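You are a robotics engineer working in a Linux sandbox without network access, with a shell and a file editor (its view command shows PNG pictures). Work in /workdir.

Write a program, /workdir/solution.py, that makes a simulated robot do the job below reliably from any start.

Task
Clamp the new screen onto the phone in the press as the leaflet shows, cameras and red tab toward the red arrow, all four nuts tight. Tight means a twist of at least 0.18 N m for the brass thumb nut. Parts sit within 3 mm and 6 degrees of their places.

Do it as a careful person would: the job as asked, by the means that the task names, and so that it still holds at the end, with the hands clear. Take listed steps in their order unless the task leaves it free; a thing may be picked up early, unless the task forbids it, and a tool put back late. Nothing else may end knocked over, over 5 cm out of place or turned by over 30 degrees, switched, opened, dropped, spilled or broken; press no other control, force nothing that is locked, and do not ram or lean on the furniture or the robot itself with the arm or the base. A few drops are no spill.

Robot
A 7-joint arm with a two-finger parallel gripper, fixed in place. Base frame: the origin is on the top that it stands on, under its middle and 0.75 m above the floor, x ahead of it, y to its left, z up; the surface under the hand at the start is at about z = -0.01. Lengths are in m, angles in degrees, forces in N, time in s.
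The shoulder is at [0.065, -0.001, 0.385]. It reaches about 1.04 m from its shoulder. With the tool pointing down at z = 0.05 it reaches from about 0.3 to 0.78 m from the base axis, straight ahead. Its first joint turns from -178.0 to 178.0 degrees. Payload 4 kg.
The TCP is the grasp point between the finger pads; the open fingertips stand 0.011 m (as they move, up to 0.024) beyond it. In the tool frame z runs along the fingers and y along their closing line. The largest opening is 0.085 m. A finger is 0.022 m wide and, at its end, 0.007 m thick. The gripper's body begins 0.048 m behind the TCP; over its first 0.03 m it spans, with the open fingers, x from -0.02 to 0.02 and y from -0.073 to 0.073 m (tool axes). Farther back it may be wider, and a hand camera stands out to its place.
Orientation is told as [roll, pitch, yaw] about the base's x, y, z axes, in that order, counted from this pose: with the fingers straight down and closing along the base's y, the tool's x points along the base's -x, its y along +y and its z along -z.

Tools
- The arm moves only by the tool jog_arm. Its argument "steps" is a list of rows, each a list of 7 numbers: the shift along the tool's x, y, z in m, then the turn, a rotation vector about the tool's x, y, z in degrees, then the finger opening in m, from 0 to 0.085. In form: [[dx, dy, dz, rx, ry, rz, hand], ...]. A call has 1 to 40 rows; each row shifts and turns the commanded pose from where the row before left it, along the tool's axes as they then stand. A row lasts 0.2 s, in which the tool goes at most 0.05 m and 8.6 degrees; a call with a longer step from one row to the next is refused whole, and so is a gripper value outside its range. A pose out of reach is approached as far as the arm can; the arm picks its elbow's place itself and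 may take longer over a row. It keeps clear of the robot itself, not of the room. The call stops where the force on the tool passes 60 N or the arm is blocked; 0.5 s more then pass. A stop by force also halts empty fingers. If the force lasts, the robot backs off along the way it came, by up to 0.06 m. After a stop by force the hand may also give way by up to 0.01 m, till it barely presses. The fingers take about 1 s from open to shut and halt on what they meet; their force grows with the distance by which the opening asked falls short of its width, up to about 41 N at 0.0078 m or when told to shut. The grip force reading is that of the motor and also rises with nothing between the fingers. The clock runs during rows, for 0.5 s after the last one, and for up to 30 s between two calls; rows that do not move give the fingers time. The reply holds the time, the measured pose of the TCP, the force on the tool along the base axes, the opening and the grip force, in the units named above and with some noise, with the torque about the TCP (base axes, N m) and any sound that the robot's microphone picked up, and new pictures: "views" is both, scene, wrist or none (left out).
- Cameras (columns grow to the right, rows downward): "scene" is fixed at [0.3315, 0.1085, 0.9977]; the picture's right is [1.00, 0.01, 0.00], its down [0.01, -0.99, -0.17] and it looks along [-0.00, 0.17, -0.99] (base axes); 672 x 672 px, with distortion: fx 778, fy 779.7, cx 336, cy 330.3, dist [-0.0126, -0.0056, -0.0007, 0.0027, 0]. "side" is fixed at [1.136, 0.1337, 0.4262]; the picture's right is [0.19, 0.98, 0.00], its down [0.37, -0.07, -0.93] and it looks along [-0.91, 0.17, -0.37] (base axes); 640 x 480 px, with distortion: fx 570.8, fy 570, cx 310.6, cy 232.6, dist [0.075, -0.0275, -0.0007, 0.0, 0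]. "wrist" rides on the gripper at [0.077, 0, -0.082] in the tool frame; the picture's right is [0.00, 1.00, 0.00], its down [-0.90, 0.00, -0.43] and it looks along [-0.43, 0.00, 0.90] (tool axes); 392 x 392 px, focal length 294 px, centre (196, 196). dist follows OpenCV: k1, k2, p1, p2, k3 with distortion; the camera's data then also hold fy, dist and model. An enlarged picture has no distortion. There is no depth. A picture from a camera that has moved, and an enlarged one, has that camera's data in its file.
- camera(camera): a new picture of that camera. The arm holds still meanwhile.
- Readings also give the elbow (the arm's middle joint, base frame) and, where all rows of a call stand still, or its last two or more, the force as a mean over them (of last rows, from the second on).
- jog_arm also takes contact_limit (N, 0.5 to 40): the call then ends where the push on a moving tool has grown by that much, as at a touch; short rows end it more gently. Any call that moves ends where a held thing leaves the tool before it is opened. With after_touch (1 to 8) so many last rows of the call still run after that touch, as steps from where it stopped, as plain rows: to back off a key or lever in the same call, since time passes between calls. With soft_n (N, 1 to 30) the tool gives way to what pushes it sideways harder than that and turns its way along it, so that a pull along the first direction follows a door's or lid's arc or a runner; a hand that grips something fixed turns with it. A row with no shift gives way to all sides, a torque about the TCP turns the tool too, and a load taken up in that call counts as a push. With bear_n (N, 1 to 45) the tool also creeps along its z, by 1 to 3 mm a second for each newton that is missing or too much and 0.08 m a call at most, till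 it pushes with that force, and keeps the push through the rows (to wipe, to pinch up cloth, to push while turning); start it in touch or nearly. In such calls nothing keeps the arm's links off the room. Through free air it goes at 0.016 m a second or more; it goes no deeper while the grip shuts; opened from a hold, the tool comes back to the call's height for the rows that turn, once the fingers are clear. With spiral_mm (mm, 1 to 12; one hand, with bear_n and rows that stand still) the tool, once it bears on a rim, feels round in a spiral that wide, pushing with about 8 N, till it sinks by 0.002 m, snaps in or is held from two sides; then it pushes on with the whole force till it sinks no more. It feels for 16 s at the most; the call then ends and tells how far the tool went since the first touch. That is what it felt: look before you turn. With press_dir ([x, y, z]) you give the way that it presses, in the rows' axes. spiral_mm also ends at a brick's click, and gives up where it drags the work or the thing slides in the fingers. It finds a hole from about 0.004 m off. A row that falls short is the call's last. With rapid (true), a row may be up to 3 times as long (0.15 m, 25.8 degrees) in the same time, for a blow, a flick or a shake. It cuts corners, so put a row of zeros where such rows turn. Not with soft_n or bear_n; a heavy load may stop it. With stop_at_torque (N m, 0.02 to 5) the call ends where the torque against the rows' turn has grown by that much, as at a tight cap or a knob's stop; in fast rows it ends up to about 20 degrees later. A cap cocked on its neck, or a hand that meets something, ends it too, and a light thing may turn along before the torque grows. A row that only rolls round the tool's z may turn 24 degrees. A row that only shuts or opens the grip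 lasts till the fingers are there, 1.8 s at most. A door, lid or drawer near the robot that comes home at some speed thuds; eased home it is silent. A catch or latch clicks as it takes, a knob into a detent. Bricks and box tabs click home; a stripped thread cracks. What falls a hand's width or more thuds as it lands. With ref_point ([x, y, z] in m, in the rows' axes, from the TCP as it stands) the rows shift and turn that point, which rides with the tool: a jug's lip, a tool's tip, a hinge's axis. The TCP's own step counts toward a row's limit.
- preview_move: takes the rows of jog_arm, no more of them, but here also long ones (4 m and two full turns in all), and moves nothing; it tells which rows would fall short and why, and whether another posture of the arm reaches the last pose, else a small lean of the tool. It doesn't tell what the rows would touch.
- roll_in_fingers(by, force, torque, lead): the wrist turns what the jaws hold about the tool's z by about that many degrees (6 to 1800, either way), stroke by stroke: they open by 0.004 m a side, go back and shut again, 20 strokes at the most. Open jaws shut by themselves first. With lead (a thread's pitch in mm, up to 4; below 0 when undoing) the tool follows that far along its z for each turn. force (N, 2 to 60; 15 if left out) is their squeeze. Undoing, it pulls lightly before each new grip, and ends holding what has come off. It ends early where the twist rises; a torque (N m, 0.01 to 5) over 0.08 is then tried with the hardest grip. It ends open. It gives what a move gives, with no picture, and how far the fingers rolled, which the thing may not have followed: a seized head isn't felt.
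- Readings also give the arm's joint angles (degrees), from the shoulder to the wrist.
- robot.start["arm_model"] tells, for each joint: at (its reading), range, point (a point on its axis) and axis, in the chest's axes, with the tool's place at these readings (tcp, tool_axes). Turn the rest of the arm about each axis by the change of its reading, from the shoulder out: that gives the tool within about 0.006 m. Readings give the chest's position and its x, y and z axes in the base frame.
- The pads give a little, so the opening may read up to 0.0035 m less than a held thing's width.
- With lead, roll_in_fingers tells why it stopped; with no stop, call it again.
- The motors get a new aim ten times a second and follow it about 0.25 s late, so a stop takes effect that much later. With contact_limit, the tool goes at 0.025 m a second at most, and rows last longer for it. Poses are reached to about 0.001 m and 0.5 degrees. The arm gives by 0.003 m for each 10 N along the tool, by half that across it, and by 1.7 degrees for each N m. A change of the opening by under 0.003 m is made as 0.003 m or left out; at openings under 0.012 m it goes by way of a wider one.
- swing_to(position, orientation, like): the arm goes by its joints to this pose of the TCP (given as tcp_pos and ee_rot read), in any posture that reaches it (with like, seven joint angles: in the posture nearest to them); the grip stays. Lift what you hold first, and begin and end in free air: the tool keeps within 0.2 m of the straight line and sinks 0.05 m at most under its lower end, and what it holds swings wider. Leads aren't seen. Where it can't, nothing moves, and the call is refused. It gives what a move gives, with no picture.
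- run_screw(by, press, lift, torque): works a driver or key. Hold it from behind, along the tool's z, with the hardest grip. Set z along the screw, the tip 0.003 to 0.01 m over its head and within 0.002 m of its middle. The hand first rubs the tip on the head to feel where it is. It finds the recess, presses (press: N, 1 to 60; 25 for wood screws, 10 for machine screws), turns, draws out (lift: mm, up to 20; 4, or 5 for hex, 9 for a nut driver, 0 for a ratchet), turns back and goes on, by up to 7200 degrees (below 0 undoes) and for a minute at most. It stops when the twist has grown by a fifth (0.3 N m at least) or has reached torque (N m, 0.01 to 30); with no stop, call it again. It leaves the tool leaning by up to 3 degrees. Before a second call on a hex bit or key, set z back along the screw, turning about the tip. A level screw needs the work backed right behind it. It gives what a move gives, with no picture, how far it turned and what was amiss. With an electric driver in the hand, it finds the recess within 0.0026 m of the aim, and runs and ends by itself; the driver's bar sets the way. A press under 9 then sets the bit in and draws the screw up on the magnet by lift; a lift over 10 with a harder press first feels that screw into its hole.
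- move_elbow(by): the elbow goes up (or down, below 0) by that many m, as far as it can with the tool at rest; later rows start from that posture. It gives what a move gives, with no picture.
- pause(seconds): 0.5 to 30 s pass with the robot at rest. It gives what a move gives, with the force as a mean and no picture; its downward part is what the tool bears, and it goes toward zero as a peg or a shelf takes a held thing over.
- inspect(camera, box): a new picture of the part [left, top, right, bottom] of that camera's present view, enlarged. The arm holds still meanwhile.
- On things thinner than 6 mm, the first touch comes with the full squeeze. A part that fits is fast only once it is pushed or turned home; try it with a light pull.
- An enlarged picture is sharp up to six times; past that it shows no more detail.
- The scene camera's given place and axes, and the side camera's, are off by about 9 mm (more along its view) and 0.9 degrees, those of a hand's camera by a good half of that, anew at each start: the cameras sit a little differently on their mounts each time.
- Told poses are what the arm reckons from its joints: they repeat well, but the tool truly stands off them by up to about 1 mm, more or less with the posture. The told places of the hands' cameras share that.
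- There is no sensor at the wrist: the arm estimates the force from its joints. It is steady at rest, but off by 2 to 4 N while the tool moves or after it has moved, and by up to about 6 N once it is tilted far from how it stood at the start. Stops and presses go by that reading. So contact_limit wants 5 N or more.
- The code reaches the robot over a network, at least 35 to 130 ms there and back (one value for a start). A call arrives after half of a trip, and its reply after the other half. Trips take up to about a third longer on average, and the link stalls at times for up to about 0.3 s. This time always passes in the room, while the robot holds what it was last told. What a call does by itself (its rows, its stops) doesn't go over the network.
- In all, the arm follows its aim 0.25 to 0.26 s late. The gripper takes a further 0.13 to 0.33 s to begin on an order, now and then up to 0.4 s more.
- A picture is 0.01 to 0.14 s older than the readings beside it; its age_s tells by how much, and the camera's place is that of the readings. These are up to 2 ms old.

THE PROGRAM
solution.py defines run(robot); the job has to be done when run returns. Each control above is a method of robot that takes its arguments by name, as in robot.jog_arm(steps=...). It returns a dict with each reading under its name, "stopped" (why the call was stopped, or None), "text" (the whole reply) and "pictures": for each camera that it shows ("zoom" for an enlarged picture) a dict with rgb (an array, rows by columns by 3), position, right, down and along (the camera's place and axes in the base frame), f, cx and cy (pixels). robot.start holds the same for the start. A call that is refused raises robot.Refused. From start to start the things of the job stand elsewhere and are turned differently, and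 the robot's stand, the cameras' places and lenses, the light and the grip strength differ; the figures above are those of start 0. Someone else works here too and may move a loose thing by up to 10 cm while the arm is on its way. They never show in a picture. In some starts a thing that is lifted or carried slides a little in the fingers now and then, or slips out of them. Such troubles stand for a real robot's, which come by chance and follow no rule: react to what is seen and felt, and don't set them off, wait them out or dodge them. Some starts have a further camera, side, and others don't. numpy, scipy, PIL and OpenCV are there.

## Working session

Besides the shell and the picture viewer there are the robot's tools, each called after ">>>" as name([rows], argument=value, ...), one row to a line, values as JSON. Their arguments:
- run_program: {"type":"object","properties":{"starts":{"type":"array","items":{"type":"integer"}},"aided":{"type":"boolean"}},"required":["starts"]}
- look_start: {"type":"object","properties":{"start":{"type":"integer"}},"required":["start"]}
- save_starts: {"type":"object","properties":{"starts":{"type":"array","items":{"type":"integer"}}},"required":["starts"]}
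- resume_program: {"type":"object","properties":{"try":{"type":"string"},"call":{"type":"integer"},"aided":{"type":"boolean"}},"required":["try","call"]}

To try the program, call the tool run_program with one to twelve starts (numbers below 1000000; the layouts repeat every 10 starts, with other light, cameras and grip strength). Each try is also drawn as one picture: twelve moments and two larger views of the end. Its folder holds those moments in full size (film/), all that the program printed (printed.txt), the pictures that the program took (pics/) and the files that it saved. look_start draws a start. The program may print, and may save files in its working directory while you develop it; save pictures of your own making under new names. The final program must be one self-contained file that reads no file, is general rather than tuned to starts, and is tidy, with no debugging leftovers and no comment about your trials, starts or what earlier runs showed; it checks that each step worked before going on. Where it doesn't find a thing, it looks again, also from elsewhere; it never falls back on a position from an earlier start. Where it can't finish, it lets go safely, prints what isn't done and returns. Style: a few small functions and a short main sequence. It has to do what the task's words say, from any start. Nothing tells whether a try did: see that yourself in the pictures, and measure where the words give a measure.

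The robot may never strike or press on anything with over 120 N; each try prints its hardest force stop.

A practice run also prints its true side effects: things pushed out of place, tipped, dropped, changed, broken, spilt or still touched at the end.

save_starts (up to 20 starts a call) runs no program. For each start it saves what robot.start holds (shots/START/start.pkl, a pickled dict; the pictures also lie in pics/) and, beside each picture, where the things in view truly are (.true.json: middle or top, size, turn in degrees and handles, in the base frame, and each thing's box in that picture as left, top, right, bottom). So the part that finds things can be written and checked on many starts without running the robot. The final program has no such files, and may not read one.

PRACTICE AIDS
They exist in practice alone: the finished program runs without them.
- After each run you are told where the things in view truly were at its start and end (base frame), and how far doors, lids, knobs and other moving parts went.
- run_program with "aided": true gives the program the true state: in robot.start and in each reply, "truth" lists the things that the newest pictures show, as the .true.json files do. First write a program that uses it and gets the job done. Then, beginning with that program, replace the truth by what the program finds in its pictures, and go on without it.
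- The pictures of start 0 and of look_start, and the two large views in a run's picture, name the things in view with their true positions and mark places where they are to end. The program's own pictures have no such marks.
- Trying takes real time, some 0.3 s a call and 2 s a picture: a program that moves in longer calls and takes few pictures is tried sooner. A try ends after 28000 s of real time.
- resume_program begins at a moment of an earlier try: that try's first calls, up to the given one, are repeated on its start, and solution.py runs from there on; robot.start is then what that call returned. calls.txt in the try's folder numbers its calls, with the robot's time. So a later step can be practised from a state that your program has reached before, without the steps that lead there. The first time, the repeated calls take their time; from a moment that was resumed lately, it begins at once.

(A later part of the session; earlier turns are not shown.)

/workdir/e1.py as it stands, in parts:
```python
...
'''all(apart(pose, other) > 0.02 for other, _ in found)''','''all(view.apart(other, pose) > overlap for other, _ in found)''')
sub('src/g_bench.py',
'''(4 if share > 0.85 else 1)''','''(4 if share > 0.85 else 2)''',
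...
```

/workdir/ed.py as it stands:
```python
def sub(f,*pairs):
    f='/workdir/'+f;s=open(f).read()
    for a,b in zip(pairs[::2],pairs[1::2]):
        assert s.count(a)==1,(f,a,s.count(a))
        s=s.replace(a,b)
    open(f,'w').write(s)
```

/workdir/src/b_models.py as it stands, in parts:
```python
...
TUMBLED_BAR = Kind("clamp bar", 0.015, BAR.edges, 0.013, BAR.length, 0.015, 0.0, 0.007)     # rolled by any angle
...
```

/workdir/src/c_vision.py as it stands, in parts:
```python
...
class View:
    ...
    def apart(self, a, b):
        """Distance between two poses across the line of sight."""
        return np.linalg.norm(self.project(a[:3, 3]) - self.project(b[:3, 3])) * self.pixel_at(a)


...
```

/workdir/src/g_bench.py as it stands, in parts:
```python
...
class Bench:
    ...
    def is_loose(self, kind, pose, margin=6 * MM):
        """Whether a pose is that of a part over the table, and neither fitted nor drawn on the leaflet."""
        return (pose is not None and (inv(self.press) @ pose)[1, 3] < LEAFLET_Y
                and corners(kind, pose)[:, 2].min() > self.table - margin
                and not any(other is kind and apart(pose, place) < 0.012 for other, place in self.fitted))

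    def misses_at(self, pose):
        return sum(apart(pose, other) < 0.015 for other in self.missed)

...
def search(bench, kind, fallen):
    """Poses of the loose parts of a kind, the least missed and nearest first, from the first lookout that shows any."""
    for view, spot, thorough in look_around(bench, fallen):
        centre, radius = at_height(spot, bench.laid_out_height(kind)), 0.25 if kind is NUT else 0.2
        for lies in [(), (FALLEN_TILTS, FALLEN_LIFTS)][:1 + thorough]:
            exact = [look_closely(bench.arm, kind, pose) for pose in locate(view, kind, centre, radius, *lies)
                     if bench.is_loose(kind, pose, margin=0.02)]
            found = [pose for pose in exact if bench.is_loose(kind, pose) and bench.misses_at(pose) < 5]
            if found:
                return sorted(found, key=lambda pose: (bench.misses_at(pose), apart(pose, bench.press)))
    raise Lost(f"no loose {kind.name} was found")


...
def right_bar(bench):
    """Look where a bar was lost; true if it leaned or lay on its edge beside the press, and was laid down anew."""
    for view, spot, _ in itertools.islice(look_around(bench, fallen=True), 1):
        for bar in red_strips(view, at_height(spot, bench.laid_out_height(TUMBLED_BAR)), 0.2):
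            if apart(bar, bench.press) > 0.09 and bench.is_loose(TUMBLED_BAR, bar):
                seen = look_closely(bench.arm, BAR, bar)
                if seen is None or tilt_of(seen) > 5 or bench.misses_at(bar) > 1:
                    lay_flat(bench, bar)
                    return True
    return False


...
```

```bash
cd /workdir && cat src/a_geometry.py src/b_models.py src/c_vision.py
```

```text
"""Clamp a new screen onto a phone in the screen press.

Poses are 4 x 4 matrices in the base frame. A thing's frame has its origin in the middle of
its top face, z up and x along its length; the press's x points away from its red arrow.
"""
import contextlib
import itertools
import re
from dataclasses import dataclass

import cv2
import numpy as np
from scipy.ndimage import shift
from scipy.optimize import least_squares
from scipy.spatial.transform import Rotation

MM = 0.001
inv = np.linalg.inv


class Trouble(Exception):
    """A step could not be done."""


class Lost(Trouble):
    """A part is nowhere to be seen."""


# ---------------------------------------------------------------- poses

def frame(x=0.0, y=0.0, z=0.0, yaw=0.0, pitch=0.0, roll=0.0):
    pose = np.eye(4)
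    pose[:3, :3] = Rotation.from_euler("xyz", [roll, pitch, yaw], degrees=True).as_matrix()
    pose[:3, 3] = x, y, z
    return pose


DOWNWARD = frame(roll=180)      # the tool over a thing, with the hand camera on its +x side


def carry(pose, points):
    return np.asarray(points) @ pose[:3, :3].T + pose[:3, 3]


def wrap(angle):
    return (angle + 180) % 360 - 180


def yaw_of(pose):
    return np.degrees(np.arctan2(pose[1, 0], pose[0, 0]))


def tilt_of(pose):
    return np.degrees(np.arccos(min(1.0, abs(pose[2, 2]))))


def apart(a, b):
    """Level distance between two poses."""
    return np.hypot(*(a[:2, 3] - b[:2, 3]))


def at_height(pose, z):
    moved = pose.copy()
    moved[2, 3] = z
    return moved


def raised(pose, by):
    return at_height(pose, pose[2, 3] + by)


def levelled(pose):
    return frame(*pose[:3, 3], yaw_of(pose))


def offset_of(pose):
    """A pose's shift and its turn as a rotation vector in degrees."""
    return pose[:3, 3], Rotation.from_matrix(pose[:3, :3]).as_rotvec(degrees=True)


# ---------------------------------------------------------------- shapes of the things
# An outline is a table of edge points: x, y, z, the outward normal, and the height of the wall
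# below. A wall that faces the camera is seen by its foot, or left out if its height is UNCLEAR.

UNCLEAR = np.nan


def line(start, end, z=0.0, wall=UNCLEAR, spacing=2.5):
    """Edge points between two corners, taken anticlockwise; sizes in mm."""
    start, end = np.array(start, float), np.array(end, float)
    length = np.hypot(*(end - start))
    dx, dy = (end - start) / length
    count = max(2, round(length / spacing))
    return np.array([[*(start + (end - start) * (k + 0.5) / count) * MM, z * MM, dy, -dx, wall * MM]
                     for k in range(count)])


def arc(x, y, radius, count, z=0.0, wall=0.0, span=360):
    angles = np.radians((np.arange(count) + 0.5) * span / count)
    return np.array([[(x + radius * c) * MM, (y + radius * s) * MM, z * MM, c, s, wall * MM]
                     for c, s in zip(np.cos(angles), np.sin(angles))])


def mirrored(*edges):
    """A whole outline from its quarter."""
    quarter = np.vstack(edges)
    return np.vstack([quarter * [sx, sy, 1, sx, sy, 1] for sx in (1, -1) for sy in (1, -1)])


def slab_edges(z, wall):
    return mirrored(line((62, 0), (62, 22), z, wall, 1.5), arc(55, 22, 7, 4, z, wall, span=90),
                    line((55, 29), (0, 29), z, wall))


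@dataclass(frozen=True, eq=False)
class Kind:
    name: str
    thickness: float
    edges: np.ndarray
    bite: float                 # how far below its top the fingertips take it
    length: float = 0.124
    width: float = 0.058
    rest: float = 0.010         # how high over the table it is laid out
    play: float = 0.0045        # how far its width between the fingers may be off


# The phone's shiny rim gives no sure edge, so it is known by its label, battery, chip and camera lenses.
PHONE_LENSES = [(-38.4, 1.7, 4.4), (-31.4, 13.9, 4.4), (-44.9, 16.0, 3.3)]      # x, y, radius in mm
PHONE_INSIDES = np.vstack([
    line((0, 14), (0, 2), 0, 0, 1.5), line((1, 1.5), (30, 1.5), 0, 0), line((30, 14.6), (1, 14.6), 0, 0),
    line((30, 23.3), (-19, 23.3), -1.1, 0), line((12, -22), (31, -22), -1.1, 0),
    line((52.9, -21), (52.9, -9), -2.5, 0, 1), *(arc(*lens, 14, -0.4) for lens in PHONE_LENSES)])

SCREEN_TAB = frame(x=-0.0474)
TAB_EDGES = mirrored(line((5, 0), (5, 7.5), 0, 0, 1), line((4.5, 8.1), (0, 8.1), 0, 0, 1))
TAB_EDGES[:, 0] += SCREEN_TAB[0, 3]

CUSHION = Kind("black cushion", 0.005, slab_edges(-0.7, 3), 0.012)
PHONE = Kind("phone", 0.007, PHONE_INSIDES, 0.013)
SCREEN = Kind("new screen", 0.003, np.vstack([slab_edges(-0.3, 0.5), TAB_EDGES]), 0.010)
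PAD = Kind("orange pad", 0.006, slab_edges(-0.7, 0), 0.012)
PLATE = Kind("pressure plate", 0.010, slab_edges(-1, 0), 0.0115)
BAR = Kind("clamp bar", 0.010, mirrored(line((59, 0), (59, 8), -0.5, 0, 1), line((58, 8.8), (0, 8.8), -0.5, 0),
                                        arc(48, 0, 4.2, 14, span=180)), 0.015, 0.118, 0.018)
TUMBLED_BAR = Kind("clamp bar", 0.015, BAR.edges, 0.013, BAR.length, 0.015, 0.0, 0.007)     # rolled by any angle
NUT = Kind("thumb nut", 0.016, np.vstack([arc(0, 0, 12.7, 40), arc(0, 0, 12.7, 24, wall=11), arc(0, 0, 3.2, 16)]),
           0.014, 0.025, 0.025, 0.0)

PRESS_EDGES = np.vstack([
    mirrored(line((89.7, 0), (89.7, 58), -1.7, spacing=5), line((84, 63.7), (0, 63.7), -1.7, spacing=5),
             line((67.5, 17), (67.5, 33), 25.9), line((66, 34.5), (50, 34.5), 25.9),
             arc(81, 55, 4, 8, 2.3, UNCLEAR)),
    line((-71.9, -10), (-71.9, 10), wall=0), line((-73, 11.3), (-85, 1), wall=0),
    line((-85, -1), (-73, -11.3), wall=0)])
BED_HEIGHT = 0.016                      # over the table; the heights below are over the bed
GUIDE_TOP, THREAD_START, STUD_TOP = 0.026, 0.0465, 0.053
STUD_X, STUD_Y = 0.038, 0.048
STUD_POINTS = np.vstack([arc(sx * 38, sy * 48, 3, 6, z)[:, :3] for sx in (1, -1) for sy in (1, -1) for z in (35, 53)])
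PITCH = 1.0                             # mm


# ---------------------------------------------------------------- pictures

class View:
    """A picture with its camera's pose, corrected by the error of the camera's mount."""

    def __init__(self, picture, mount=np.eye(4)):
        self.told = np.eye(4)
        self.told[:3] = np.column_stack([picture[k] for k in ("right", "down", "along", "position")])
        self.pose = self.told @ mount
        self.lens = np.array([[picture["f"], 0, picture["cx"]],
                              [0, picture.get("fy", picture["f"]), picture["cy"]], [0, 0, 1.0]])
        self.rgb = np.asarray(picture["rgb"], np.float32)
        if picture.get("dist") is not None:
            self.rgb = cv2.undistort(self.rgb, self.lens, np.asarray(picture["dist"], float))

    def project(self, points):
        rays = carry(inv(self.pose), points) @ self.lens.T
        return rays[..., :2] / np.maximum(rays[..., 2:], 1e-6)

    def sample(self, pixels):
        """Colours at a 2-D array of pixels; NaN outside the picture."""
        return cv2.remap(self.rgb, pixels.astype(np.float32), None, cv2.INTER_LINEAR,
                         borderValue=(np.nan,) * 3)

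    def plan(self, pose, half_x, half_y, step):
        """The plane of a pose as seen from straight above, and the places of its cells."""
        x, y = np.meshgrid(np.arange(-half_x, half_x + step / 2, step),
                           np.arange(-half_y, half_y + step / 2, step))
        places = carry(pose, np.dstack([x, y, np.zeros_like(x)]))
        return self.sample(self.project(places)), places

    def pixel_at(self, pose):
        """The size of a pixel at a pose's distance."""
        return np.linalg.norm(self.pose[:3, 3] - pose[:3, 3]) / self.lens[0, 0]

    def apart(self, a, b):
        """Distance between two poses across the line of sight."""
        return np.linalg.norm(self.project(a[:3, 3]) - self.project(b[:3, 3])) * self.pixel_at(a)


def is_red(rgb, ratio=1.5):
    red, green, blue = np.moveaxis(rgb, -1, 0)
    return (red > ratio * np.maximum(green, blue) + 10) & (blue + 5 > 0.6 * green)


def oblongs(mask, plane, step):
    """Pose, length and width of each well-filled oblong patch in a square plan of a plane."""
    for contour in cv2.findContours(np.uint8(mask), cv2.RETR_EXTERNAL, cv2.CHAIN_APPROX_SIMPLE)[0]:
        middle, sides, angle = cv2.minAreaRect(contour)
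        if cv2.contourArea(contour) > 0.75 * sides[0] * sides[1]:
            x, y = (np.array(middle) - (len(mask) - 1) / 2) * step
            yaw = wrap(2 * angle + 180 * (sides[0] < sides[1])) / 2
            yield plane @ frame(x, y, 0, yaw), max(sides) * step, min(sides) * step


def spot_press(view, height):
    """Rough pose of the press: a blue plate of the right size with a red arrow at one end."""
    plane, camera = frame(*view.pose[:2, 3], height), view.pose[:3, 3]
    rgb = view.plan(plane, 0.75, 0.75, 2 * MM)[0]
    blueness = (rgb[..., 2] - rgb[..., 0]) / (rgb[..., 2] + rgb[..., 0] + 10)
    best, best_error = None, 0.3
    for threshold in (0.08, 0.15, 0.22):
        blue = cv2.morphologyEx(np.uint8(blueness > threshold), cv2.MORPH_OPEN, np.ones((2, 2)))
        for patch, length, width in oblongs(blue, plane, 2 * MM):
            if not 0.14 < length < 0.22:
                continue
            scale = length / 0.180
            error = abs(scale - 1) + 2 * abs(width / scale / 0.128 - 1)
            for end in (0, 180):
                pose = frame(*camera + (patch[:3, 3] - camera) / scale, yaw_of(patch) + end)
                arrow = view.plan(pose @ frame(x=-0.077), 0.012, 0.014, MM)[0]
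                if error < best_error and is_red(arrow, 1.9).mean() > 0.04:
                    best, best_error = pose, error
    return best


def find_edges(view, pose, edges, reach):
    """Look across each visible model edge, within reach (m), for the sharpest change of colour.

    Returns the model points, the picture's normals there, the pixels found and their contrast.
    """
    facing = np.sum((carry(inv(pose), view.pose[:3, 3])[:2] - edges[:, :2]) * edges[:, 3:5], axis=1) > 0
    model = edges[:, :3] - np.outer(np.where(facing, edges[:, 5], 0), [0, 0, 1])
    clear = np.isfinite(model[:, 2])
    model, outward = model[clear], edges[clear, 3:5] @ pose[:3, :2].T
    points = carry(pose, model)
    pixels = view.project(points)
    along = view.project(points + MM * np.cross(pose[:3, 2], outward)) - pixels
    normals = along[:, ::-1] * [1, -1] / np.linalg.norm(along, axis=1, keepdims=True)
    span = max(3.0, reach / view.pixel_at(pose))
    offsets = np.arange(-span - 1, span + 1.25, 0.5)
    across = pixels[:, None] + offsets[:, None] * normals[:, None]
    profile = np.mean([view.sample(across + k * along[:, None]) for k in (-0.6, 0, 0.6)], axis=0)
    contrast = np.linalg.norm(profile[:, 3:] - profile[:, :-3], axis=2)
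    offsets = (offsets[3:] + offsets[:-3]) / 2
    use = np.isfinite(contrast).all(axis=1)
    contrast = contrast[use]
    peak = 1 + np.argmax((contrast * np.exp(-(offsets / span) ** 2))[:, 1:-1], axis=1)
    before, top, after = (contrast[np.arange(len(peak)), peak + k] for k in (-1, 0, 1))
    offset = offsets[peak] + 0.5 * np.clip((after - before) / (4 * top - 2 * before - 2 * after + 1e-6), -1, 1)
    return model[use], normals[use], pixels[use] + offset[:, None] * normals[use], top


def nudged(pose, change):
    """A pose shifted (mm) and turned (degrees: yaw, pitch, roll) in its own frame."""
    return pose @ frame(*np.multiply(change[:3], MM), *change[3:])


def fit_outline(view, pose, edges, give, reaches=(4, 3, 2, 1.2, 0.8)):
    """Fit an outline to a picture; give says how far each of nudged's six values may stray.

    Returns the pose and the share of the visible outline that lies on an edge in the picture.
    """
    change, share, pixel = np.zeros(6), 0.0, view.pixel_at(pose) / MM
    for reach in reaches:
        points, normals, found, contrast = find_edges(view, nudged(pose, change), edges, reach * MM)
        if len(points) < len(edges) / 4:
            return pose, 0.0
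        weight = np.minimum(contrast / 20, 1)

        def misses(change):
            seen = view.project(carry(nudged(pose, change), points))
            return np.sum((seen - found) * normals, axis=1) * pixel

        def residuals(change):
            off = misses(change) / (reach / 3)
            return np.r_[weight * off / (1 + off ** 2) ** 0.4, change / give]

        change = least_squares(residuals, change, max_nfev=20).x
        share = np.mean((np.abs(misses(change)) < max(0.45, 0.6 * pixel)) & (contrast > 8))
    return nudged(pose, change), share


def best_fit(view, guesses, edges, give):
    """The best of the fits from several guesses, the likeliest first: a later one has to be clearly better."""
    best, best_share = guesses[0], 0.0
    for guess in guesses:
        pose, share = fit_outline(view, guess, edges, give)
        if share > best_share + 0.02:
            best, best_share = pose, share
        if best_share > 0.95:
            break
    return best, best_share


def along_sight(view, pose, lifts):
    """The pose moved along the camera's line of sight, so that it rises by each lift (mm)."""
    sight = view.pose[:3, 3] - pose[:3, 3]
    return [frame(*sight / sight[2] * lift * MM) @ pose for lift in lifts]
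```

```bash
cd /workdir && cat src/d_parts.py src/e_arm.py
```

```text
# ---------------------------------------------------------------- recognising the parts

def peaks(score, least):
    """Row and column of each local maximum of a map."""
    return np.argwhere((score >= cv2.dilate(score, np.ones((9, 9), np.uint8))) & (score > least))


def rectangles(view, kind, centre, tilt, radius):
    """Scored poses round a centre, tilted as given, where all four sides of a part lie on edges."""
    step = 2 * MM
    length, width = kind.length / step, kind.width / step
    for yaw in range(0, 180, 3):
        pose = centre @ frame(0, 0, 0, yaw, *tilt)
        rgb, places = view.plan(pose, radius + kind.length / 2, radius + kind.length / 2, step)
        across, along = (np.nan_to_num(np.linalg.norm(slope, axis=2))
                         for slope in np.gradient(np.sqrt(rgb + 10), axis=(0, 1)))
        ends = cv2.blur(np.tanh(2 * np.maximum(along - across, 0)), (1, round(0.8 * width) | 1))
        sides = cv2.blur(np.tanh(2 * np.maximum(across - along, 0)), (round(0.9 * length) | 1, 1))
        score = np.prod([shift(ends, (0, sign * length / 2), order=1) * shift(sides, (sign * width / 2, 0), order=1)
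                         for sign in (1, -1)], axis=0) ** 0.25
        for row, column in peaks(score, 0.5):
            yield score[row, column], frame(*places[row, column] - pose[:3, 3]) @ pose


def yellow_rings(view, centre, radius):
    """Scored poses round a centre where a disc of a nut's size is yellower than all about it."""
    rgb, places = view.plan(centre, radius + 0.03, radius + 0.03, MM)
    red, green, blue = np.moveaxis(np.nan_to_num(rgb), 2, 0)
    yellow = (green - blue - 0.5 * np.abs(red - green)) / (green + blue + 10)
    distance = np.hypot(*np.mgrid[-22:23, -22:23])
    inside, outside = (np.float32((low < distance) & (distance < high)) for low, high in ((5, 12), (15, 22)))
    score = cv2.filter2D(yellow, -1, inside / inside.sum() - outside / outside.sum())
    for row, column in peaks(score, 0.06):
        yield score[row, column], frame(*places[row, column], yaw_of(centre))


def red_strips(view, centre, radius):
    """Level poses round a centre of the red patches as long as a bar, whichever of its faces they show."""
    red = is_red(view.plan(centre, radius + 0.08, radius + 0.08, MM)[0])
    return [pose for pose, length, width in oblongs(red, centre, MM)
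            if 0.09 < length < 0.15 and 0.006 < width < 0.035 and apart(pose, centre) < radius]


def shows_lenses(view, pose):
    shade = view.plan(pose, 0.06, 0.028, MM)[0].mean(axis=2)
    spots = cv2.blur(shade, (13, 13)) / (cv2.blur(shade, (5, 5)) + 10)
    spots = cv2.dilate(spots, np.ones((7, 7), np.uint8))
    return sum(spots[round(y) + 28, round(x) + 60] > 1.3 for x, y, _ in PHONE_LENSES) >= 2


def looks_like(view, kind, pose):
    """Whether the face at a pose has the part's colours and marks, the right way round."""
    face = view.plan(pose, kind.length / 2 - 4 * MM, kind.width / 2 - 4 * MM, MM)[0]
    if np.isfinite(face).mean() < 0.8:
        return False
    colour = red, green, blue = np.nanmedian(face, axis=(0, 1))
    if kind is BAR:
        return is_red(colour)
    if kind is NUT:
        hole = view.plan(pose, 1.5 * MM, 1.5 * MM, MM)[0] - colour
        return green > 0.58 * red and blue < 0.75 * green and np.abs(hole).mean() > 0.13 * colour.mean()
    if kind is PHONE:
        return shows_lenses(view, pose)
    grey = 0.65 < (blue + 5) / (red + 5) < 1.6
    tabs = [is_red(view.plan(end @ SCREEN_TAB, 4 * MM, 7 * MM, MM)[0]).mean() > 0.4
            for end in (pose, pose @ frame(yaw=180))]
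    if kind is SCREEN:
        return grey and tabs[0] and not tabs[1]
    shade = cv2.GaussianBlur(np.log(face.mean(axis=2) + 20), (0, 0), 1.5)
    if any(tabs) or np.mean(np.hypot(*np.gradient(shade)) > 0.04) > 0.1:
        return False
    if kind is PAD:
        wood_grain = np.abs(np.diff(cv2.blur(shade, (31, 1)), 2, axis=0)) > 0.002
        return green < 0.8 * red and blue < 0.6 * green and wood_grain.mean() < 0.5
    surround = view.plan(pose, kind.length / 2, kind.width / 2 + 8 * MM, MM)[0][[0, 2, -3, -1]]
    dark = colour.mean() < min(120, 0.82 * np.nanmedian(surround))
    return grey and dark == (kind is CUSHION)


def fit_part(view, kind, guesses, askew):
    """A lying part's pose near one of the guesses and how well it fits; unless askew it keeps their tilt."""
    lean = 5 if askew else 0.02
    give = [5, 5, 5 if askew else 0.5, 0.02 if kind is NUT else 3, lean, lean]
    pose, share = best_fit(view, guesses, kind.edges, give)
    return levelled(pose) if tilt_of(pose) < 2.5 else pose, share if looks_like(view, kind, pose) else 0.0


def locate(view, kind, centre, radius, tilts=((0, 0),), lifts=(0,)):
    """The pose of each part of a kind that a picture shows within a radius of a centre.

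    They are sought at the given tilts (pitch, roll) and at the given heights (mm) over the centre.
    """
    guesses = []
    for plane in along_sight(view, centre, lifts):
        guesses += yellow_rings(view, plane, radius) if kind is NUT else [
            guess for tilt in tilts for guess in rectangles(view, kind, plane, tilt, radius)]
    fits, overlap = [], 0.8 * kind.width
    for _, guess in sorted(guesses, key=lambda item: -item[0]):
        if len(fits) == 60 or apart(guess, centre) > radius or any(
                share > 0.85 and view.apart(pose, guess) < overlap for pose, share in fits):
            continue
        ends = [end for end in (guess, guess @ frame(yaw=180)) if looks_like(view, kind, end)]
        if ends:
            fits.append(fit_part(view, kind, ends if kind is PHONE else ends[:1], askew=len(lifts) > 1))
    found = []
    for pose, share in sorted(fits, key=lambda fit: -fit[1]):
        if share > 0.62 and all(view.apart(other, pose) > overlap for other in found):
            found.append(pose)
    return found


# ---------------------------------------------------------------- the arm

def fingertip_lead(opening):
    """How far the fingertips stand beyond the TCP; they swing forward as they close."""
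    return np.sqrt(0.0575 ** 2 - (opening / 2 - 0.0055) ** 2) - 0.033


def bearing(pose):
    """Direction of a pose as seen from the arm's first joint."""
    return np.degrees(np.arctan2(pose[1, 3], pose[0, 3] - 0.06))


def box_corners(pose, half_x, half_y):
    return carry(pose, [[sx * half_x, sy * half_y, 0] for sx in (1, -1) for sy in (1, -1)])


class Arm:
    """Moves by absolute poses and takes pictures with the hand camera."""

    def __init__(self, robot):
        self.robot = robot
        self.take(robot.start)
        self.aim = self.pose
        self.opening = 0.085
        self.camera = inv(self.pose) @ View(robot.start["pictures"]["wrist"]).told
        self.mount = np.eye(4)

    def take(self, reading):
        self.reading = reading
        roll, pitch, yaw = reading["ee_rot"]
        self.pose = frame(*reading["tcp_pos"], yaw, pitch, roll) @ frame(pitch=180)

    def wrist_angle(self, goal):
        """About where the last joint would stand at a pose."""
        return wrap(self.reading["joint angles"][6] + yaw_of(goal) - bearing(goal)
                    - yaw_of(self.aim) + bearing(self.aim))

    def rows(self, goals, step, degrees=8):
        """Rows that lead through the poses, turning the way that the last joint can go."""
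        rows, last = [], self.aim
        for start, goal in zip((self.aim, *goals), goals):
            turn = wrap(yaw_of(goal) - yaw_of(start))
            if abs(turn) > 20:
                turn = self.wrist_angle(goal) - self.wrist_angle(start) + wrap(bearing(goal) - bearing(start))
            lean = Rotation.from_matrix((inv(frame(yaw=turn) @ start) @ goal)[:3, :3]).as_rotvec(degrees=True)
            way = goal[:3, 3] - start[:3, 3]
            count = 1 + int(max(np.linalg.norm(way) / step, (abs(turn) + np.linalg.norm(lean)) / degrees))
            for share in np.arange(1, count + 1) / count:
                pose = frame(yaw=turn * share) @ start
                pose[:3, :3] = pose[:3, :3] @ Rotation.from_rotvec(lean * share, degrees=True).as_matrix()
                pose[:3, 3] = start[:3, 3] + way * share
                rows.append([*np.concatenate(offset_of(inv(last) @ pose)).tolist(), self.opening])
                last = pose
        return rows

    def reaches(self, *goals):
        return (all(abs(self.wrist_angle(goal)) < 168 for goal in goals)
                and "fall short" not in self.robot.preview_move(steps=self.rows(goals, 0.1, 25))["text"])

    def jog(self, rows, **options):
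        for first in range(0, len(rows), 40):
            self.take(self.robot.jog_arm(steps=rows[first:first + 40], views="none", **options))
            if self.reading["stopped"]:
                break

    def attempt(self, goal, step, rest=0, **options):
        """Go straight toward a pose; true if it was reached.

        Rows count from the commanded pose, which is kept as the aim and eased toward the readings.
        """
        self.jog(self.rows([goal], step) + [[0.0] * 6 + [self.opening]] * rest, **options)
        stopped = self.reading["stopped"]
        aim = at_height(goal, self.pose[2, 3]) if stopped else goal
        miss, turn = offset_of(inv(aim) @ self.pose)
        error = max(np.linalg.norm(miss) / MM, 2 * np.linalg.norm(turn))
        if options and not stopped and error < 8:
            self.aim = aim
        else:
            self.aim = aim @ frame(*0.3 * miss, *0.3 * turn[::-1]) if error < 3 else self.pose
        return error < 3 and not stopped

    def move(self, goal, step=0.035, rest=0):
        for _ in range(3):
            if self.attempt(goal, step, rest):
                return
            if self.reading["stopped"]:
                break
        raise Trouble(self.reading["stopped"] or "the arm fell short of a pose")

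    def lower(self, goal, step=4 * MM, force=6):
        """Go down gently; true if nothing was in the way."""
        return self.attempt(goal, step, contact_limit=force)

    def rise(self, height):
        if self.aim[2, 3] < height - 2 * MM:
            self.move(at_height(self.aim, height), step=0.02)

    def straighten(self):
        """Return to the plain posture, elbow up, if the arm has wound itself out of it."""
        joints = self.reading["joint angles"]
        if abs(joints[4]) < 90 and abs(joints[2]) > 30:
            self.take(self.robot.move_elbow(by=0.3))
        elif abs(joints[4]) > 90 and self.opening > 0:
            self.rise(0.33)
            heading = float(bearing(self.pose))
            self.take(self.robot.swing_to(position=carry(frame(x=0.06, yaw=heading), [0.4, 0, 0.35]).tolist(),
                                          orientation=[0, 0, wrap(heading + 180)],
                                          like=[heading, 20, 0, 100, 0, 60, 0]))
            self.aim = self.pose

    def travel(self, goal, height):
        """Go to a pose by way of a height that clears everything."""
        self.rise(height)
        self.straighten()
        self.move(at_height(goal, max(height, goal[2, 3])), rest=1)
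        if goal[2, 3] < height:
            self.move(goal, step=0.02)

    def grip(self, opening):
        self.opening = opening
        self.jog([[0.0] * 6 + [opening]])

    def release(self):
        if self.opening == 0:
            self.grip(min(0.085, self.reading["width"] + 0.01))

    def holds(self, kind):
        return self.opening == 0 and abs(self.reading["width"] - kind.width) < kind.play

    def view(self):
        return View(self.robot.camera(camera="wrist")["pictures"]["wrist"], self.mount)

    def close_view(self, pose, half_x, half_y):
        """An enlarged picture of a rectangle round a pose."""
        lens = self.robot.start["pictures"]["wrist"]
        rays = carry(inv(self.pose @ self.camera @ self.mount), box_corners(pose, half_x, half_y))
        pixels = rays[:, :2] / rays[:, 2:] * lens["f"] + [lens["cx"], lens["cy"]]
        full = len(lens["rgb"])
        side = np.clip(np.ptp(pixels, axis=0).max(), full / 6, full - 2)
        corner = np.clip((pixels.min(axis=0) + pixels.max(axis=0) - side) / 2, 0, full - side)
        box = [int(value) for value in (*corner, *(corner + side))]
        return View(self.robot.inspect(camera="wrist", box=box)["pictures"]["zoom"], self.mount)
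```

```bash
cd /workdir && cat src/f_press.py
```

```text
# ---------------------------------------------------------------- finding the press

FAR_STATIONS = [(0, 0), (-80, 0), (0, -0.075), (100, 0), (0, 0.06), (45, -0.04), (-45, 0.04), (20, 0)]  # turn, shift
NEAR_TURNS = [90, -80, 0, 45, -45, 20]


def viewpoint(target, heading, height):
    """The tool pose from which the camera looks steeply down on a target; it leans back for a far one."""
    lean = -12 if np.hypot(*target[:2, 3]) > 0.62 else 0
    return frame(*target[:3, 3], heading, lean) @ frame(x=0.3 * height - 0.055, z=height) @ DOWNWARD


def search_press(arm):
    """Look for the press with both cameras, from ever new places of the arm."""
    pictures = arm.robot.start["pictures"]
    views = [View(pictures["scene"]), View(pictures["wrist"])]
    side = np.sign(bearing(arm.pose)) or 1
    for angle in side * np.array([15, 45, 75, -15, -45, -75, 0]):
        for view in views:
            press = spot_press(view, 0.01)
            if press is not None:
                return press
        for between in np.linspace(bearing(arm.aim), angle, 4)[1:]:
            arm.move(frame(x=0.06, yaw=between) @ frame(x=0.48, z=0.34) @ DOWNWARD)
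        views = [arm.view(), View(arm.robot.camera(camera="scene")["pictures"]["scene"])]
    raise Trouble("the press was not found")


def sight_press(arm, press, stations, count):
    """Picture the press from so many stations; returns each camera's told pose and the press as it saw it."""
    sightings = []
    for station in stations:
        arm.move(station, rest=2)
        view = arm.close_view(press, 0.115, 0.09) if sightings else arm.view()
        spotted = spot_press(view, press[2, 3])
        guesses = [press] + ([] if spotted is None else along_sight(view, spotted, range(0, 25, 5)))
        pose, share = best_fit(view, guesses, PRESS_EDGES, [5, 5, 10, 3, 1, 1])
        if share > 0.8:
            press = press if sightings else levelled(pose)
            sightings.append((view.told, inv(view.pose) @ pose))
        if len(sightings) == count:
            return sightings
    raise Trouble("the press could not be measured")


def solve_mount(sightings, press):
    """The camera mount's error and the press's pose, at its given height, that agree with all sightings."""
    def rays(pose):
        points = carry(pose, PRESS_EDGES[::4, :3])
        return points[:, :2] / points[:, 2:]

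    def unpack(values):
        return nudged(np.eye(4), values[:6]), nudged(press, [*values[6:8], 0, values[8], 0, 0])

    def misses(values):
        mount, pose = unpack(values)
        return np.ravel([rays(inv(told @ mount) @ pose) - rays(seen) for told, seen in sightings]) / MM

    return unpack(least_squares(misses, np.zeros(9)).x)


def touch_press(arm, press):
    """Pictures from upright poses leave the height open: settle it by a light touch."""
    arm.opening = 0.058
    tool = press @ frame(z=fingertip_lead(arm.opening)) @ DOWNWARD
    arm.travel(raised(tool, 0.03), tool[2, 3] + 0.12)
    if arm.lower(raised(tool, -0.035), step=3 * MM):
        raise Trouble("the press's bed was not where it was seen")
    press = raised(press, arm.pose[2, 3] - tool[2, 3])
    arm.rise(press[2, 3] + 0.1)
    arm.opening = 0.085
    return press


def measure_press(arm, press):
    """Measure the press, and with it how the hand camera really sits, from several sides, far and near."""
    arm.travel(viewpoint(press, yaw_of(press), 0.3), 0.32)
    far = sight_press(arm, press, [viewpoint(press @ frame(y=aside), yaw_of(press) + turn, 0.19)
                                   for turn, aside in FAR_STATIONS], 5)
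    press = touch_press(arm, solve_mount(far, levelled(np.matmul(*far[0])))[1])
    arm.mount, press = solve_mount(far, press)
    near = sight_press(arm, press, [press @ frame(z=0.1, yaw=turn) @ DOWNWARD for turn in NEAR_TURNS], 3)
    arm.mount, press = solve_mount(far + near, press)
    return press
```

```bash
cd /workdir && cat debug.py sm.sh rs.sh resume.py exp.py inject2.py; ls runs | tail -20
```

```text
# ================= DEV LOGGING =================
def _install():
    import pickle, functools
    np.set_printoptions(suppress=True, precision=1, linewidth=200)
    G = globals(); LOG = open('log.txt', 'w'); S = dict(arm=None, n=0, data=[]); G['_S'] = S
    def log(*a):
        t = S['arm'].reading['clock'] if S['arm'] else 0
        print(f'{t:6.1f}', *a, file=LOG, flush=True)
    G['_log'] = log
    def P(p): return f"({p[0,3]*1e3:.1f},{p[1,3]*1e3:.1f},{p[2,3]*1e3:.1f} y{yaw_of(p):.2f} t{tilt_of(p):.2f})" if p is not None else None
    def D(p): a, b = offset_of(p); return f"{a*1e3} {b}"
    def wrapf(owner, name, after):
        f = getattr(owner, name) if owner else G[name]
        @functools.wraps(f)
        def g(*a, **k):
            try: r = f(*a, **k)
            except Trouble as e:
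                log('!!', name, e); raise
            after(r, *a, **k); return r
        if owner: setattr(owner, name, g)
        else: G[name] = g
    wrapf(Arm, '__init__', lambda r, s, robot: S.update(arm=s))
    def mv(r, s, goal, step, rest=0, **o):
        log('   mv', 'L' if o else ' ', P(goal), r, D(inv(goal) @ s.pose), np.int32(s.reading['joint angles']), np.array(s.reading['wrist_force']), s.reading['width'], s.reading['stopped'] or '')
    wrapf(Arm, 'attempt', mv)
    wrapf(Arm, 'grip', lambda r, s, o: log('   grip', o, s.reading['width'], s.reading['gripper_force']))
    wrapf(Arm, 'reaches', lambda r, s, *g: r or log('   no reach', P(g[-1]), round(s.wrist_angle(g[-1]))))
    def bf(r, view, guesses, edges, give):
        pose = guesses[0]
        S['n'] += 1
        if r[1] > 0.7 or len(guesses) > 1: log('  fit', S['n'], P(r[0]), 'd', D(inv(pose) @ r[0]), f'share {r[1]:.2f}')
        if r[1] > 0.7 or len(guesses) > 1: S['data'].append(dict(n=S['n'], rgb=np.uint8(view.rgb.clip(0, 255)), pose=view.pose, told=view.told, lens=view.lens, guess=pose, fit=r[0], edges=edges, give=give, tool=S['arm'].pose))
    wrapf(None, 'best_fit', bf)
    wrapf(None, 'solve_mount', lambda r, s, p: log('MOUNT', D(r[0]), P(r[1]), [offset_of(inv(r[1]) @ t @ r[0] @ q)[0] * 1e3 for t, q in s]))
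    wrapf(None, 'measure_press', lambda r, a, p: log('PRESS', P(r), D(a.mount)))
    wrapf(None, 'search', lambda r, b, k, fallen: log('FOUND', k.name, *map(P, r)))
    wrapf(None, 'pick_up', lambda r, b, k, *a: log('PICKED', k.name, P(b.arm.pose @ r), 'hold', D(r @ DOWNWARD)))
    wrapf(None, 'insert', lambda r, b, k, h, p: log('INSERTED', k.name))
    wrapf(None, 'measure_hold', lambda r, a, k, h: log('  HOLD', D(r @ DOWNWARD), 'at', P(a.pose @ r)))
    wrapf(None, 'lay_flat', lambda r, b, p: log('!! LAID FLAT', P(p)))
    wrapf(None, 'red_strips', lambda r, v, c, rad: log('  strips', *map(P, r)))
    wrapf(None, 'make_room', lambda r, b, *a: log('!! ROOM'))
    wrapf(None, 'go_aside', lambda r, *a, **k: log('!! ASIDE'))
    wrapf(Arm, 'straighten', lambda r, s: abs(s.reading['joint angles'][4]) > 90 and log('!! FLIPPED', s.reading['joint angles']))
    wrapf(None, 'carry_in', lambda r, *a: None)
    wrapf(None, 'is_seated', lambda r, k, q, p: log('INPLACE' if r else '!! NOT IN PLACE', k.name, q is not None and D(inv(p) @ q)))
    wrapf(None, 'turn_nut', lambda r, b, n, by, squeeze: log('TURNED', D(inv(b.press) @ n)[:20], round(by), r))
    tk = Arm.take
    def take(s, r):
        tk(s, r)
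        if 'fingers rolled' in r: log('  roll', P(s.pose), r['fingers rolled'], r.get('strokes'), r['width'], r['stopped'])
    Arm.take = take
    real = G['run']
    def run(robot):
        try: real(robot)
        finally:
            log('END'); pickle.dump(S['data'], open('fits.pkl', 'wb'))
    G['run'] = run
_install()
#!/bin/sh
# summary of troubles: sm.sh 017
for d in runs/$1_start*; do echo "== $d: $(tail -1 $d/printed.txt | cut -c1-110) t=$(tail -1 $d/log.txt | awk '{print $1}') seated=$(grep -c ' INPLACE' $d/log.txt) lowers=$(grep -c 'mv L' $d/log.txt)"; grep -E '!!' $d/log.txt | grep -v -E '!! (pick_up|insert|measure_hold|search|turn_nut short)|carry_in DROPPED|PLACE .* False' | sed -e 's/  */ /g' -e 's/carry_in //' | cut -c1-110 | head -${2:-6}; done
#!/bin/sh
# rs.sh RUN TIME FIRST LAST : build a resume program and show the calls near TIME
cd /workdir; ./cfg.sh $1; echo "FIRST, LAST = $3, $4" >> cfg.py; python3 vac.py $1 $2 >> cfg.py
./build.sh resume.py cfg.py exp.py debug.py; awk -v t=$2 '$2>=t-0.2 && $2<t+4' runs/$1/calls.txt


def resumed(robot, press, mount=(0,)*6, opening=None):
    r = robot.camera(camera='wrist')
    class R:
        start = {**robot.start, 'pictures': r['pictures']}
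        Refused = robot.Refused
        def __getattr__(s, k): return getattr(robot, k)
    arm = Arm(R())
    m = np.eye(4); m[:3, 3] = np.array(mount[:3]) * MM; m[:3, :3] = Rotation.from_rotvec(mount[3:], degrees=True).as_matrix()
    arm.mount = m
    arm.opening = arm.reading['width'] if opening is None else opening
    return arm, Bench(arm, frame(*np.array(press[:3]) * MM, press[3]))


def run(robot):
    arm, bench = resumed(robot, PRESS_, MOUNT_)
    press = bench.press
    plan, h = [], 0
    for kind in (CUSHION, PHONE, SCREEN, PAD, PLATE):
        h += kind.thickness
        plan.append((kind, press @ frame(z=h)))
    plan += [(BAR, press @ frame(x=x, z=h + .01, yaw=90)) for x in (STUD_X, -STUD_X)]
    plan += [(NUT, press @ frame(x, s * STUD_Y, THREAD_START + NUT.thickness)) for s in (1, -1) for x in (s * STUD_X, -s * STUD_X)]
    bench.fitted = plan[:FIRST]
    bench.vacated = globals().get("VACATED", {})
    if globals().get("SLIPPED"):
        arm.opening = 0.01; arm.rise(bench.clear); bench.latest = arm.pose
        try: right_bar(bench)
        except Trouble: put_down(bench, BAR)
    for kind, place in plan[FIRST:LAST]:
        fit(bench, kind, place)
    print('done')


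# ================= DEV: tumble the bars =================
def _inject2():
    import random
    G = globals(); S = dict(n=0, armed=False)
    real_pick, real_fit = G['pick_up'], G['fit']
    def fit(bench, kind, place):
        if kind is NUT: raise Trouble('short run')
        S['armed'] = kind is BAR
        real_fit(bench, kind, place)
    def pick_up(bench, kind, part, others):
        hold = real_pick(bench, kind, part, others)
        if S['armed']:
            S['armed'] = False
            arm = bench.arm
            R = random.Random(int(part[0, 3] * 1e7) + SEED)
            up = R.uniform(.035, .05)
            for _ in range(30):
                goal = frame(R.uniform(-.02, .02), R.uniform(-.03, .03), up) @ arm.pose @ hold @ frame(yaw=R.uniform(-15, 15)) @ frame(roll=R.choice([-1, 1]) * R.uniform(45, 62)) @ inv(hold)
                if (inv(bench.press) @ goal @ frame(z=-0.2))[1, 3] < 0.1 and arm.reaches(goal): break
            back = raised(arm.aim, .08)
            arm.move(raised(arm.aim, up)); arm.move(goal); arm.grip(0.04); arm.move(raised(goal, 0.03)); arm.move(back); arm.grip(0)
            _log('!! DROP tumble', up)
            raise Trouble('DROPPED BY HARNESS')
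        return hold
    G.update(fit=fit, pick_up=pick_up)
SEED = 1
_inject2()
048_start69
049_start67
050_start67
051_start44
052_start44
053_start60
053_start61
053_start63
053_start64
053_start67
053_start69
054_start67
055_start50
055_start53
055_start59
055_start62
055_start65
055_start66
055_start67
055_start68
```

```bash
cd /workdir && ls runs/055_start62 && grep -v "^ *fit\|share" runs/055_start62/log.txt | tail -60 | cut -c1-170
```

```text
calls.txt
film
film.png
fits.pkl
log.txt
pics
printed.txt
solution.py
 386.0    mv   (591.1,358.4,119.8 y1.73 t0.03) True [ 0.4  0.2 -0.2] [ 0.1  0.1 -0.1] [ 34  61   2  59  -2  59 -30] [ 2.   0.1 -0.7] 0.0101 
 386.0 !! NOT IN PLACE clamp bar False
 388.9    mv   (562.5,358.1,296.1 y0.11 t12.00) True [ 0.4  0.1 -0.1] [-0.1 -0.   0. ] [ 43  40   7  70   3  60 -38] [ 2.1 -2.1  1.6] 0.0101 
 388.9   strips (593.6,357.0,4.8 y1.25 t0.00)
 394.3    mv   (593.6,357.0,119.8 y1.25 t0.00) True [-0.1  0.7  0.9] [-0.1 -0.   0.1] [ 34  61   2  58  -2  59 -31] [-1.6  2.8  1.3] 0.03 
 395.8    mv   (593.6,357.0,58.3 y1.25 t0.00) True [ 0.2 -0.5  0.1] [ 0.  -0.   0.1] [ 34  66   2  58  -2  54 -31] [0.1 0.5 0.5] 0.03 
 395.8   strips (592.6,356.4,4.8 y1.25 t0.00)
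 396.9    mv   (592.6,356.4,42.3 y1.25 t0.00) True [-0.1  0.1  0.8] [-0.1 -0.   0.1] [ 34  68   2  59  -2  52 -31] [ 1.1  0.3 -1.2] 0.03 
 398.7    mv L (592.6,356.4,24.5 y1.25 t0.00) True [-0.2  0.5  0. ] [-0.1 -0.   0.1] [ 34  69   2  58  -2  51 -30] [1.9 0.2 1.1] 0.03 
 399.5    mv   (592.6,356.4,25.3 y1.25 t0.00) True [-0.   0.3 -0.5] [-0.   0.1  0.1] [ 34  69   2  58  -2  51 -30] [1.4 0.4 0.6] 0.03 
 400.9    grip 0 0.0 22.2
 400.9 !! pick_up the fingers missed the clamp bar
 400.9 !! lay_flat the fingers missed the clamp bar
 402.2    grip 0.01 0.0101 0.0
 403.9    mv   (592.6,356.3,119.8 y1.24 t0.03) True [-0.4  0.3 -0.3] [0.1 0.1 0. ] [ 34  61   2  59  -2  59 -31] [ 1.7 -0.3  1.7] 0.0101 
 403.9 !! NOT IN PLACE clamp bar False
 406.1    mv   (563.2,355.9,296.1 y0.11 t12.00) True [ 0.7  0.1 -0.4] [ 0.1  0.1 -0.1] [ 42  39   7  70   3  60 -38] [ 1.  -1.2  0. ] 0.0101 
 406.1   strips (595.2,351.5,4.8 y-2.33 t0.00)
 408.9    mv   (595.2,351.5,119.8 y-2.33 t0.00) True [-0.1 -0.1  0.5] [ 0.1 -0.1 -0. ] [ 34  61   3  59  -3  59 -33] [2.1 0.7 1.2] 0.03 
 410.3    mv   (595.2,351.5,49.3 y-2.33 t0.00) True [ 0.1 -0.1 -0.5] [ 0.2 -0.  -0. ] [ 34  67   2  59  -3  53 -33] [0.  1.1 1.5] 0.03 
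 410.3   strips (596.2,351.2,4.8 y-1.80 t0.00)
 411.5    mv   (596.2,351.2,33.3 y-1.80 t0.00) True [-0.2  0.4  0.4] [ 0.1 -0.1  0. ] [ 34  68   2  59  -3  52 -32] [ 0.  -0.1  0.9] 0.03 
 413.2    mv L (596.2,351.2,15.5 y-1.80 t0.00) False [-0.5  0.2 -8.1] [ 0.  -0.1  0. ] [ 34  69   2  58  -3  51 -32] [ 0.3 -0.7  1.2] 0.03 stopped in row 5: the force on 
 414.1    mv   (596.2,351.2,24.9 y-1.80 t0.00) True [-0.3  0.1  0.4] [ 0.1 -0.1  0. ] [ 34  69   2  58  -3  51 -32] [ 0.9 -0.6  0.2] 0.03 
 415.5    grip 0 0.0179 31.8
 415.5 PICKED clamp bar (596.2,351.1,4.6 y-1.80 t0.14) hold [ 0.4 -0.  20. ] [0. 0. 0.]
 417.6    mv   (596.1,351.1,119.8 y-1.80 t0.04) True [ 0.2  0.1 -0.4] [ 0.1 -0.1  0. ] [ 34  61   3  58  -3  60 -33] [0.9 1.  0.1] 0.0179 
 418.9    mv   (567.2,294.7,119.8 y8.81 t0.00) True [-0.5  0.  -0.2] [ 0.  -0.   0.2] [ 30  54   0  74   0  50 -21] [ 2.1 -1.1  2. ] 0.0179 
 420.3    mv   (567.2,294.7,50.2 y8.81 t0.00) True [-0.2 -0.1  0.3] [-0.   0.1  0.2] [ 30  61   0  75   0  43 -21] [ 0.7 -1.4  0.1] 0.0179 
 420.3 !! ASIDE
 422.6    mv L (567.2,294.7,-10.2 y8.74 t0.03) False [ -0.2  -0.1 -41.8] [ 0.  -0.   0.1] [ 30  63   0  74   0  42 -21] [ 0.3 -2.3  2.9] 0.0179 stopped in row 8: the forc
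 423.8    grip 0.0279 0.0281 0.0
 425.1    mv   (567.1,294.7,61.6 y8.70 t0.02) True [ 0.2 -0.5 -0.3] [-0.   0.1  0.1] [ 30  60   0  75   0  44 -21] [ 2.2 -0.3  1.4] 0.0281 
 425.9    mv   (567.2,294.7,70.1 y8.74 t0.03) True [0.4 0.5 0.2] [-0.1 -0.1 -0.4] [ 30  59   0  74   0  45 -20] [1.7 0.  0.6] 0.0281 
 425.9 !! LAID FLAT (595.2,351.5,4.8 y-2.33 t0.00)
 427.1    mv   (567.3,294.6,119.8 y8.85 t0.03) True [-0.2  0.3  0.4] [-0.1 -0.1 -0.2] [ 30  54   0  74   0  50 -20] [0.  1.2 1.9] 0.0281 
 429.3    mv   (538.2,294.7,296.1 y0.11 t12.00) True [-0.2 -0.1 -0.1] [ 0.  -0.  -0.2] [ 39  32   7  84   3  53 -35] [ 1.1 -0.3 -0.4] 0.0281 
 429.3   strips (565.3,294.5,4.8 y8.45 t0.00)
 430.9    mv   (538.2,294.7,296.1 y0.11 t12.00) True [-0.1 -0.2 -0.3] [ 0.  -0.  -0.2] [ 39  32   7  84   3  53 -35] [ 1.2 -0.3 -0.4] 0.0281 
 430.9 FOUND clamp bar (565.8,294.7,7.7 y8.66 t0.00)
 434.7    mv   (565.8,294.7,119.8 y8.66 t0.00) True [-0.4 -0.2  0. ] [-0.1  0.1 -0. ] [ 30  54   0  75   0  50 -21] [1.  0.6 1.3] 0.0281 
 436.1    mv   (565.8,294.7,54.2 y8.66 t0.00) True [-0.4 -0.3 -0.1] [-0.1  0.1 -0. ] [ 30  60   0  75   0  43 -21] [1.3 0.4 0.5] 0.0281 
 437.4    mv   (565.9,294.7,38.1 y8.66 t0.00) True [0.2 1.  0.6] [-0.1  0.1 -0. ] [ 30  62   0  75   0  42 -21] [ 0.8 -0.5  2.1] 0.0281 
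 439.2    mv L (565.9,294.7,18.5 y8.66 t0.00) True [-0.2 -0.2  0.1] [-0.1  0.1 -0. ] [ 30  64   0  74   0  40 -21] [ 2.  -0.4  0.1] 0.0281 
 440.0    mv   (565.9,294.7,19.1 y8.66 t0.00) True [ 0.  -0.3  0.3] [-0.1  0.1 -0. ] [ 30  64   0  74   0  40 -21] [ 2.  -0.4 -0.1] 0.0281 
 441.4    grip 0 0.0179 31.8
 441.4 PICKED clamp bar (565.9,294.9,9.4 y8.70 t0.14) hold [-0.  -0.   9.4] [0. 0. 0.]
 443.2    mv   (565.9,294.8,96.2 y8.67 t0.04) True [-0.2 -0.4 -0.3] [-0.1  0.1 -0. ] [ 30  56   0  75   0  48 -21] [-0.3 -0.7  0.5] 0.0179 
 446.2    mv   (306.8,350.5,96.2 y90.11 t0.00) True [ 0.8 -0.7 -1.4] [0.5 0.  0.3] [ 43  45 -16 109  23  28  13] [1.5 0.6 0.9] 0.0179 
 446.2   HOLD [0.5 0.5 9.1] [-0.   0.1 -0.1] at (306.6,351.8,88.5 y89.85 t0.51)
 448.7    mv   (306.2,350.0,82.0 y90.05 t0.09) True [0.8 0.8 0.2] [ 0.3 -0.   0.3] [ 44  47 -15 109  24  26  12] [0.2 0.1 0.2] 0.0179 
 451.8    mv L (306.2,350.0,54.5 y90.05 t0.09) False [ 0.4  1.  -6.4] [-0.  -0.2 -0.2] [ 45  49 -13 109  25  23  11] [-1.6 -0.4  0.6] 0.0179 stopped in row 11: the force 
 451.8   HOLD [ 0.9 -0.9  9.1] [ 0.  -0.2  0.1] at (306.3,351.2,51.8 y90.22 t0.48)
 451.8 INSERTED clamp bar
 454.7    grip 0.0279 0.0277 0.1
 455.9    mv   (306.5,350.1,119.8 y90.13 t0.15) True [ 0.1 -0.3  0.1] [-0.1 -0.  -0.2] [ 43  42 -17 109  23  31  14] [-1.2  0.6  0. ] 0.0277 
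 456.9    mv   (306.8,350.5,119.8 y90.18 t0.00) True [0.5 0.  0.8] [-0.  -0.3 -0. ] [ 42  42 -17 109  23  31  14] [-1.3  0.2 -0.4] 0.0277 
 456.9 INPLACE clamp bar [ 0.1  0.3 -1.3] [0.  0.  0.5]
 458.8    mv   (306.8,350.6,200.0 y90.19 t0.09) True [ 0.4 -0.2 -0.3] [ 0.2  0.3 -0. ] [ 38  33 -23 106  18  43  18] [ 1.5 -1.9  0. ] 0.0277 
 458.8 END
```

```bash
cd /workdir && grep -E '!!|PICKED|strips|grip 0 ' runs/055_start62/log.txt | awk '$1>250' | cut -c1-120 | head -70
```

```text
 253.7   strips (541.3,394.5,4.8 y11.54 t0.00)
 258.1   strips (538.5,393.5,4.8 y11.54 t0.00)
 266.2 !! ROOM
 271.4    grip 0 0.0203 31.3
 271.4 PICKED clamp bar (538.3,394.4,4.7 y11.60 t0.14) hold [39.7 -0.  12.8] [0. 0. 0.]
 276.5 !! ASIDE
 282.1 !! LAID FLAT (547.1,396.2,4.8 y11.54 t0.00)
 285.5   strips (562.3,432.4,4.8 y8.33 t0.00) (574.2,292.8,4.8 y6.55 t0.00)
 301.7    grip 0 0.0179 32.0
 301.7 PICKED clamp bar (562.5,431.5,9.7 y8.50 t0.14) hold [ 0.  -0.   9.4] [0. 0. 0.]
 333.2    grip 0 0.0179 32.6
 333.2 PICKED clamp bar (576.8,293.4,8.7 y7.80 t0.10) hold [ 0.  -0.   9.4] [0. 0. 0.]
 344.2    grip 0 0.0 25.8
 344.2 !! DROP tumble 0.03854795348555009
 344.2 !! carry_in DROPPED BY HARNESS
 346.5 !! NOT IN PLACE clamp bar False
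 348.6   strips (592.2,360.4,4.8 y4.19 t0.00)
 356.7   strips (589.7,360.7,4.8 y4.19 t0.00)
 362.0    grip 0 0.0 26.0
 362.0 !! pick_up the fingers missed the clamp bar
 362.0 !! lay_flat the fingers missed the clamp bar
 365.3 !! NOT IN PLACE clamp bar False
 368.2   strips (592.7,358.9,4.8 y1.70 t0.00)
 376.4   strips (591.2,358.3,4.8 y1.70 t0.00)
 382.1    grip 0 0.0 25.9
 382.1 !! pick_up the fingers missed the clamp bar
 382.1 !! lay_flat the fingers missed the clamp bar
 386.0 !! NOT IN PLACE clamp bar False
 388.9   strips (593.6,357.0,4.8 y1.25 t0.00)
 395.8   strips (592.6,356.4,4.8 y1.25 t0.00)
 400.9    grip 0 0.0 22.2
 400.9 !! pick_up the fingers missed the clamp bar
 400.9 !! lay_flat the fingers missed the clamp bar
 403.9 !! NOT IN PLACE clamp bar False
 406.1   strips (595.2,351.5,4.8 y-2.33 t0.00)
 410.3   strips (596.2,351.2,4.8 y-1.80 t0.00)
 415.5    grip 0 0.0179 31.8
 415.5 PICKED clamp bar (596.2,351.1,4.6 y-1.80 t0.14) hold [ 0.4 -0.  20. ] [0. 0. 0.]
 420.3 !! ASIDE
 425.9 !! LAID FLAT (595.2,351.5,4.8 y-2.33 t0.00)
 429.3   strips (565.3,294.5,4.8 y8.45 t0.00)
 441.4    grip 0 0.0179 31.8
 441.4 PICKED clamp bar (565.9,294.9,9.4 y8.70 t0.14) hold [-0.  -0.   9.4] [0. 0. 0.]
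```

```bash
cd /workdir && cp -r src src_055 && python3 - <<'E'
from ed import sub
sub('src/g_bench.py',
"bench.is_loose(kind, pose) and bench.misses_at(pose) < 5]", "bench.is_loose(kind, pose) and bench.misses_at(pose) < 8]",
"if apart(bar, bench.press) > 0.09 and bench.is_loose(TUMBLED_BAR, bar):", "if apart(bar, bench.press) > 0.09 and bench.is_loose(TUMBLED_BAR, bar) and bench.misses_at(bar) < 6:")
E
diff -r src_055 src; ./build.sh debug.py; awk 'length>120' src/*.py
```

```text
diff -r src_055/g_bench.py src/g_bench.py
112c112
<             found = [pose for pose in exact if bench.is_loose(kind, pose) and bench.misses_at(pose) < 5]
---
>             found = [pose for pose in exact if bench.is_loose(kind, pose) and bench.misses_at(pose) < 8]
285c285
<             if apart(bar, bench.press) > 0.09 and bench.is_loose(TUMBLED_BAR, bar):
---
>             if apart(bar, bench.press) > 0.09 and bench.is_loose(TUMBLED_BAR, bar) and bench.misses_at(bar) < 6:
1206 solution.py
```

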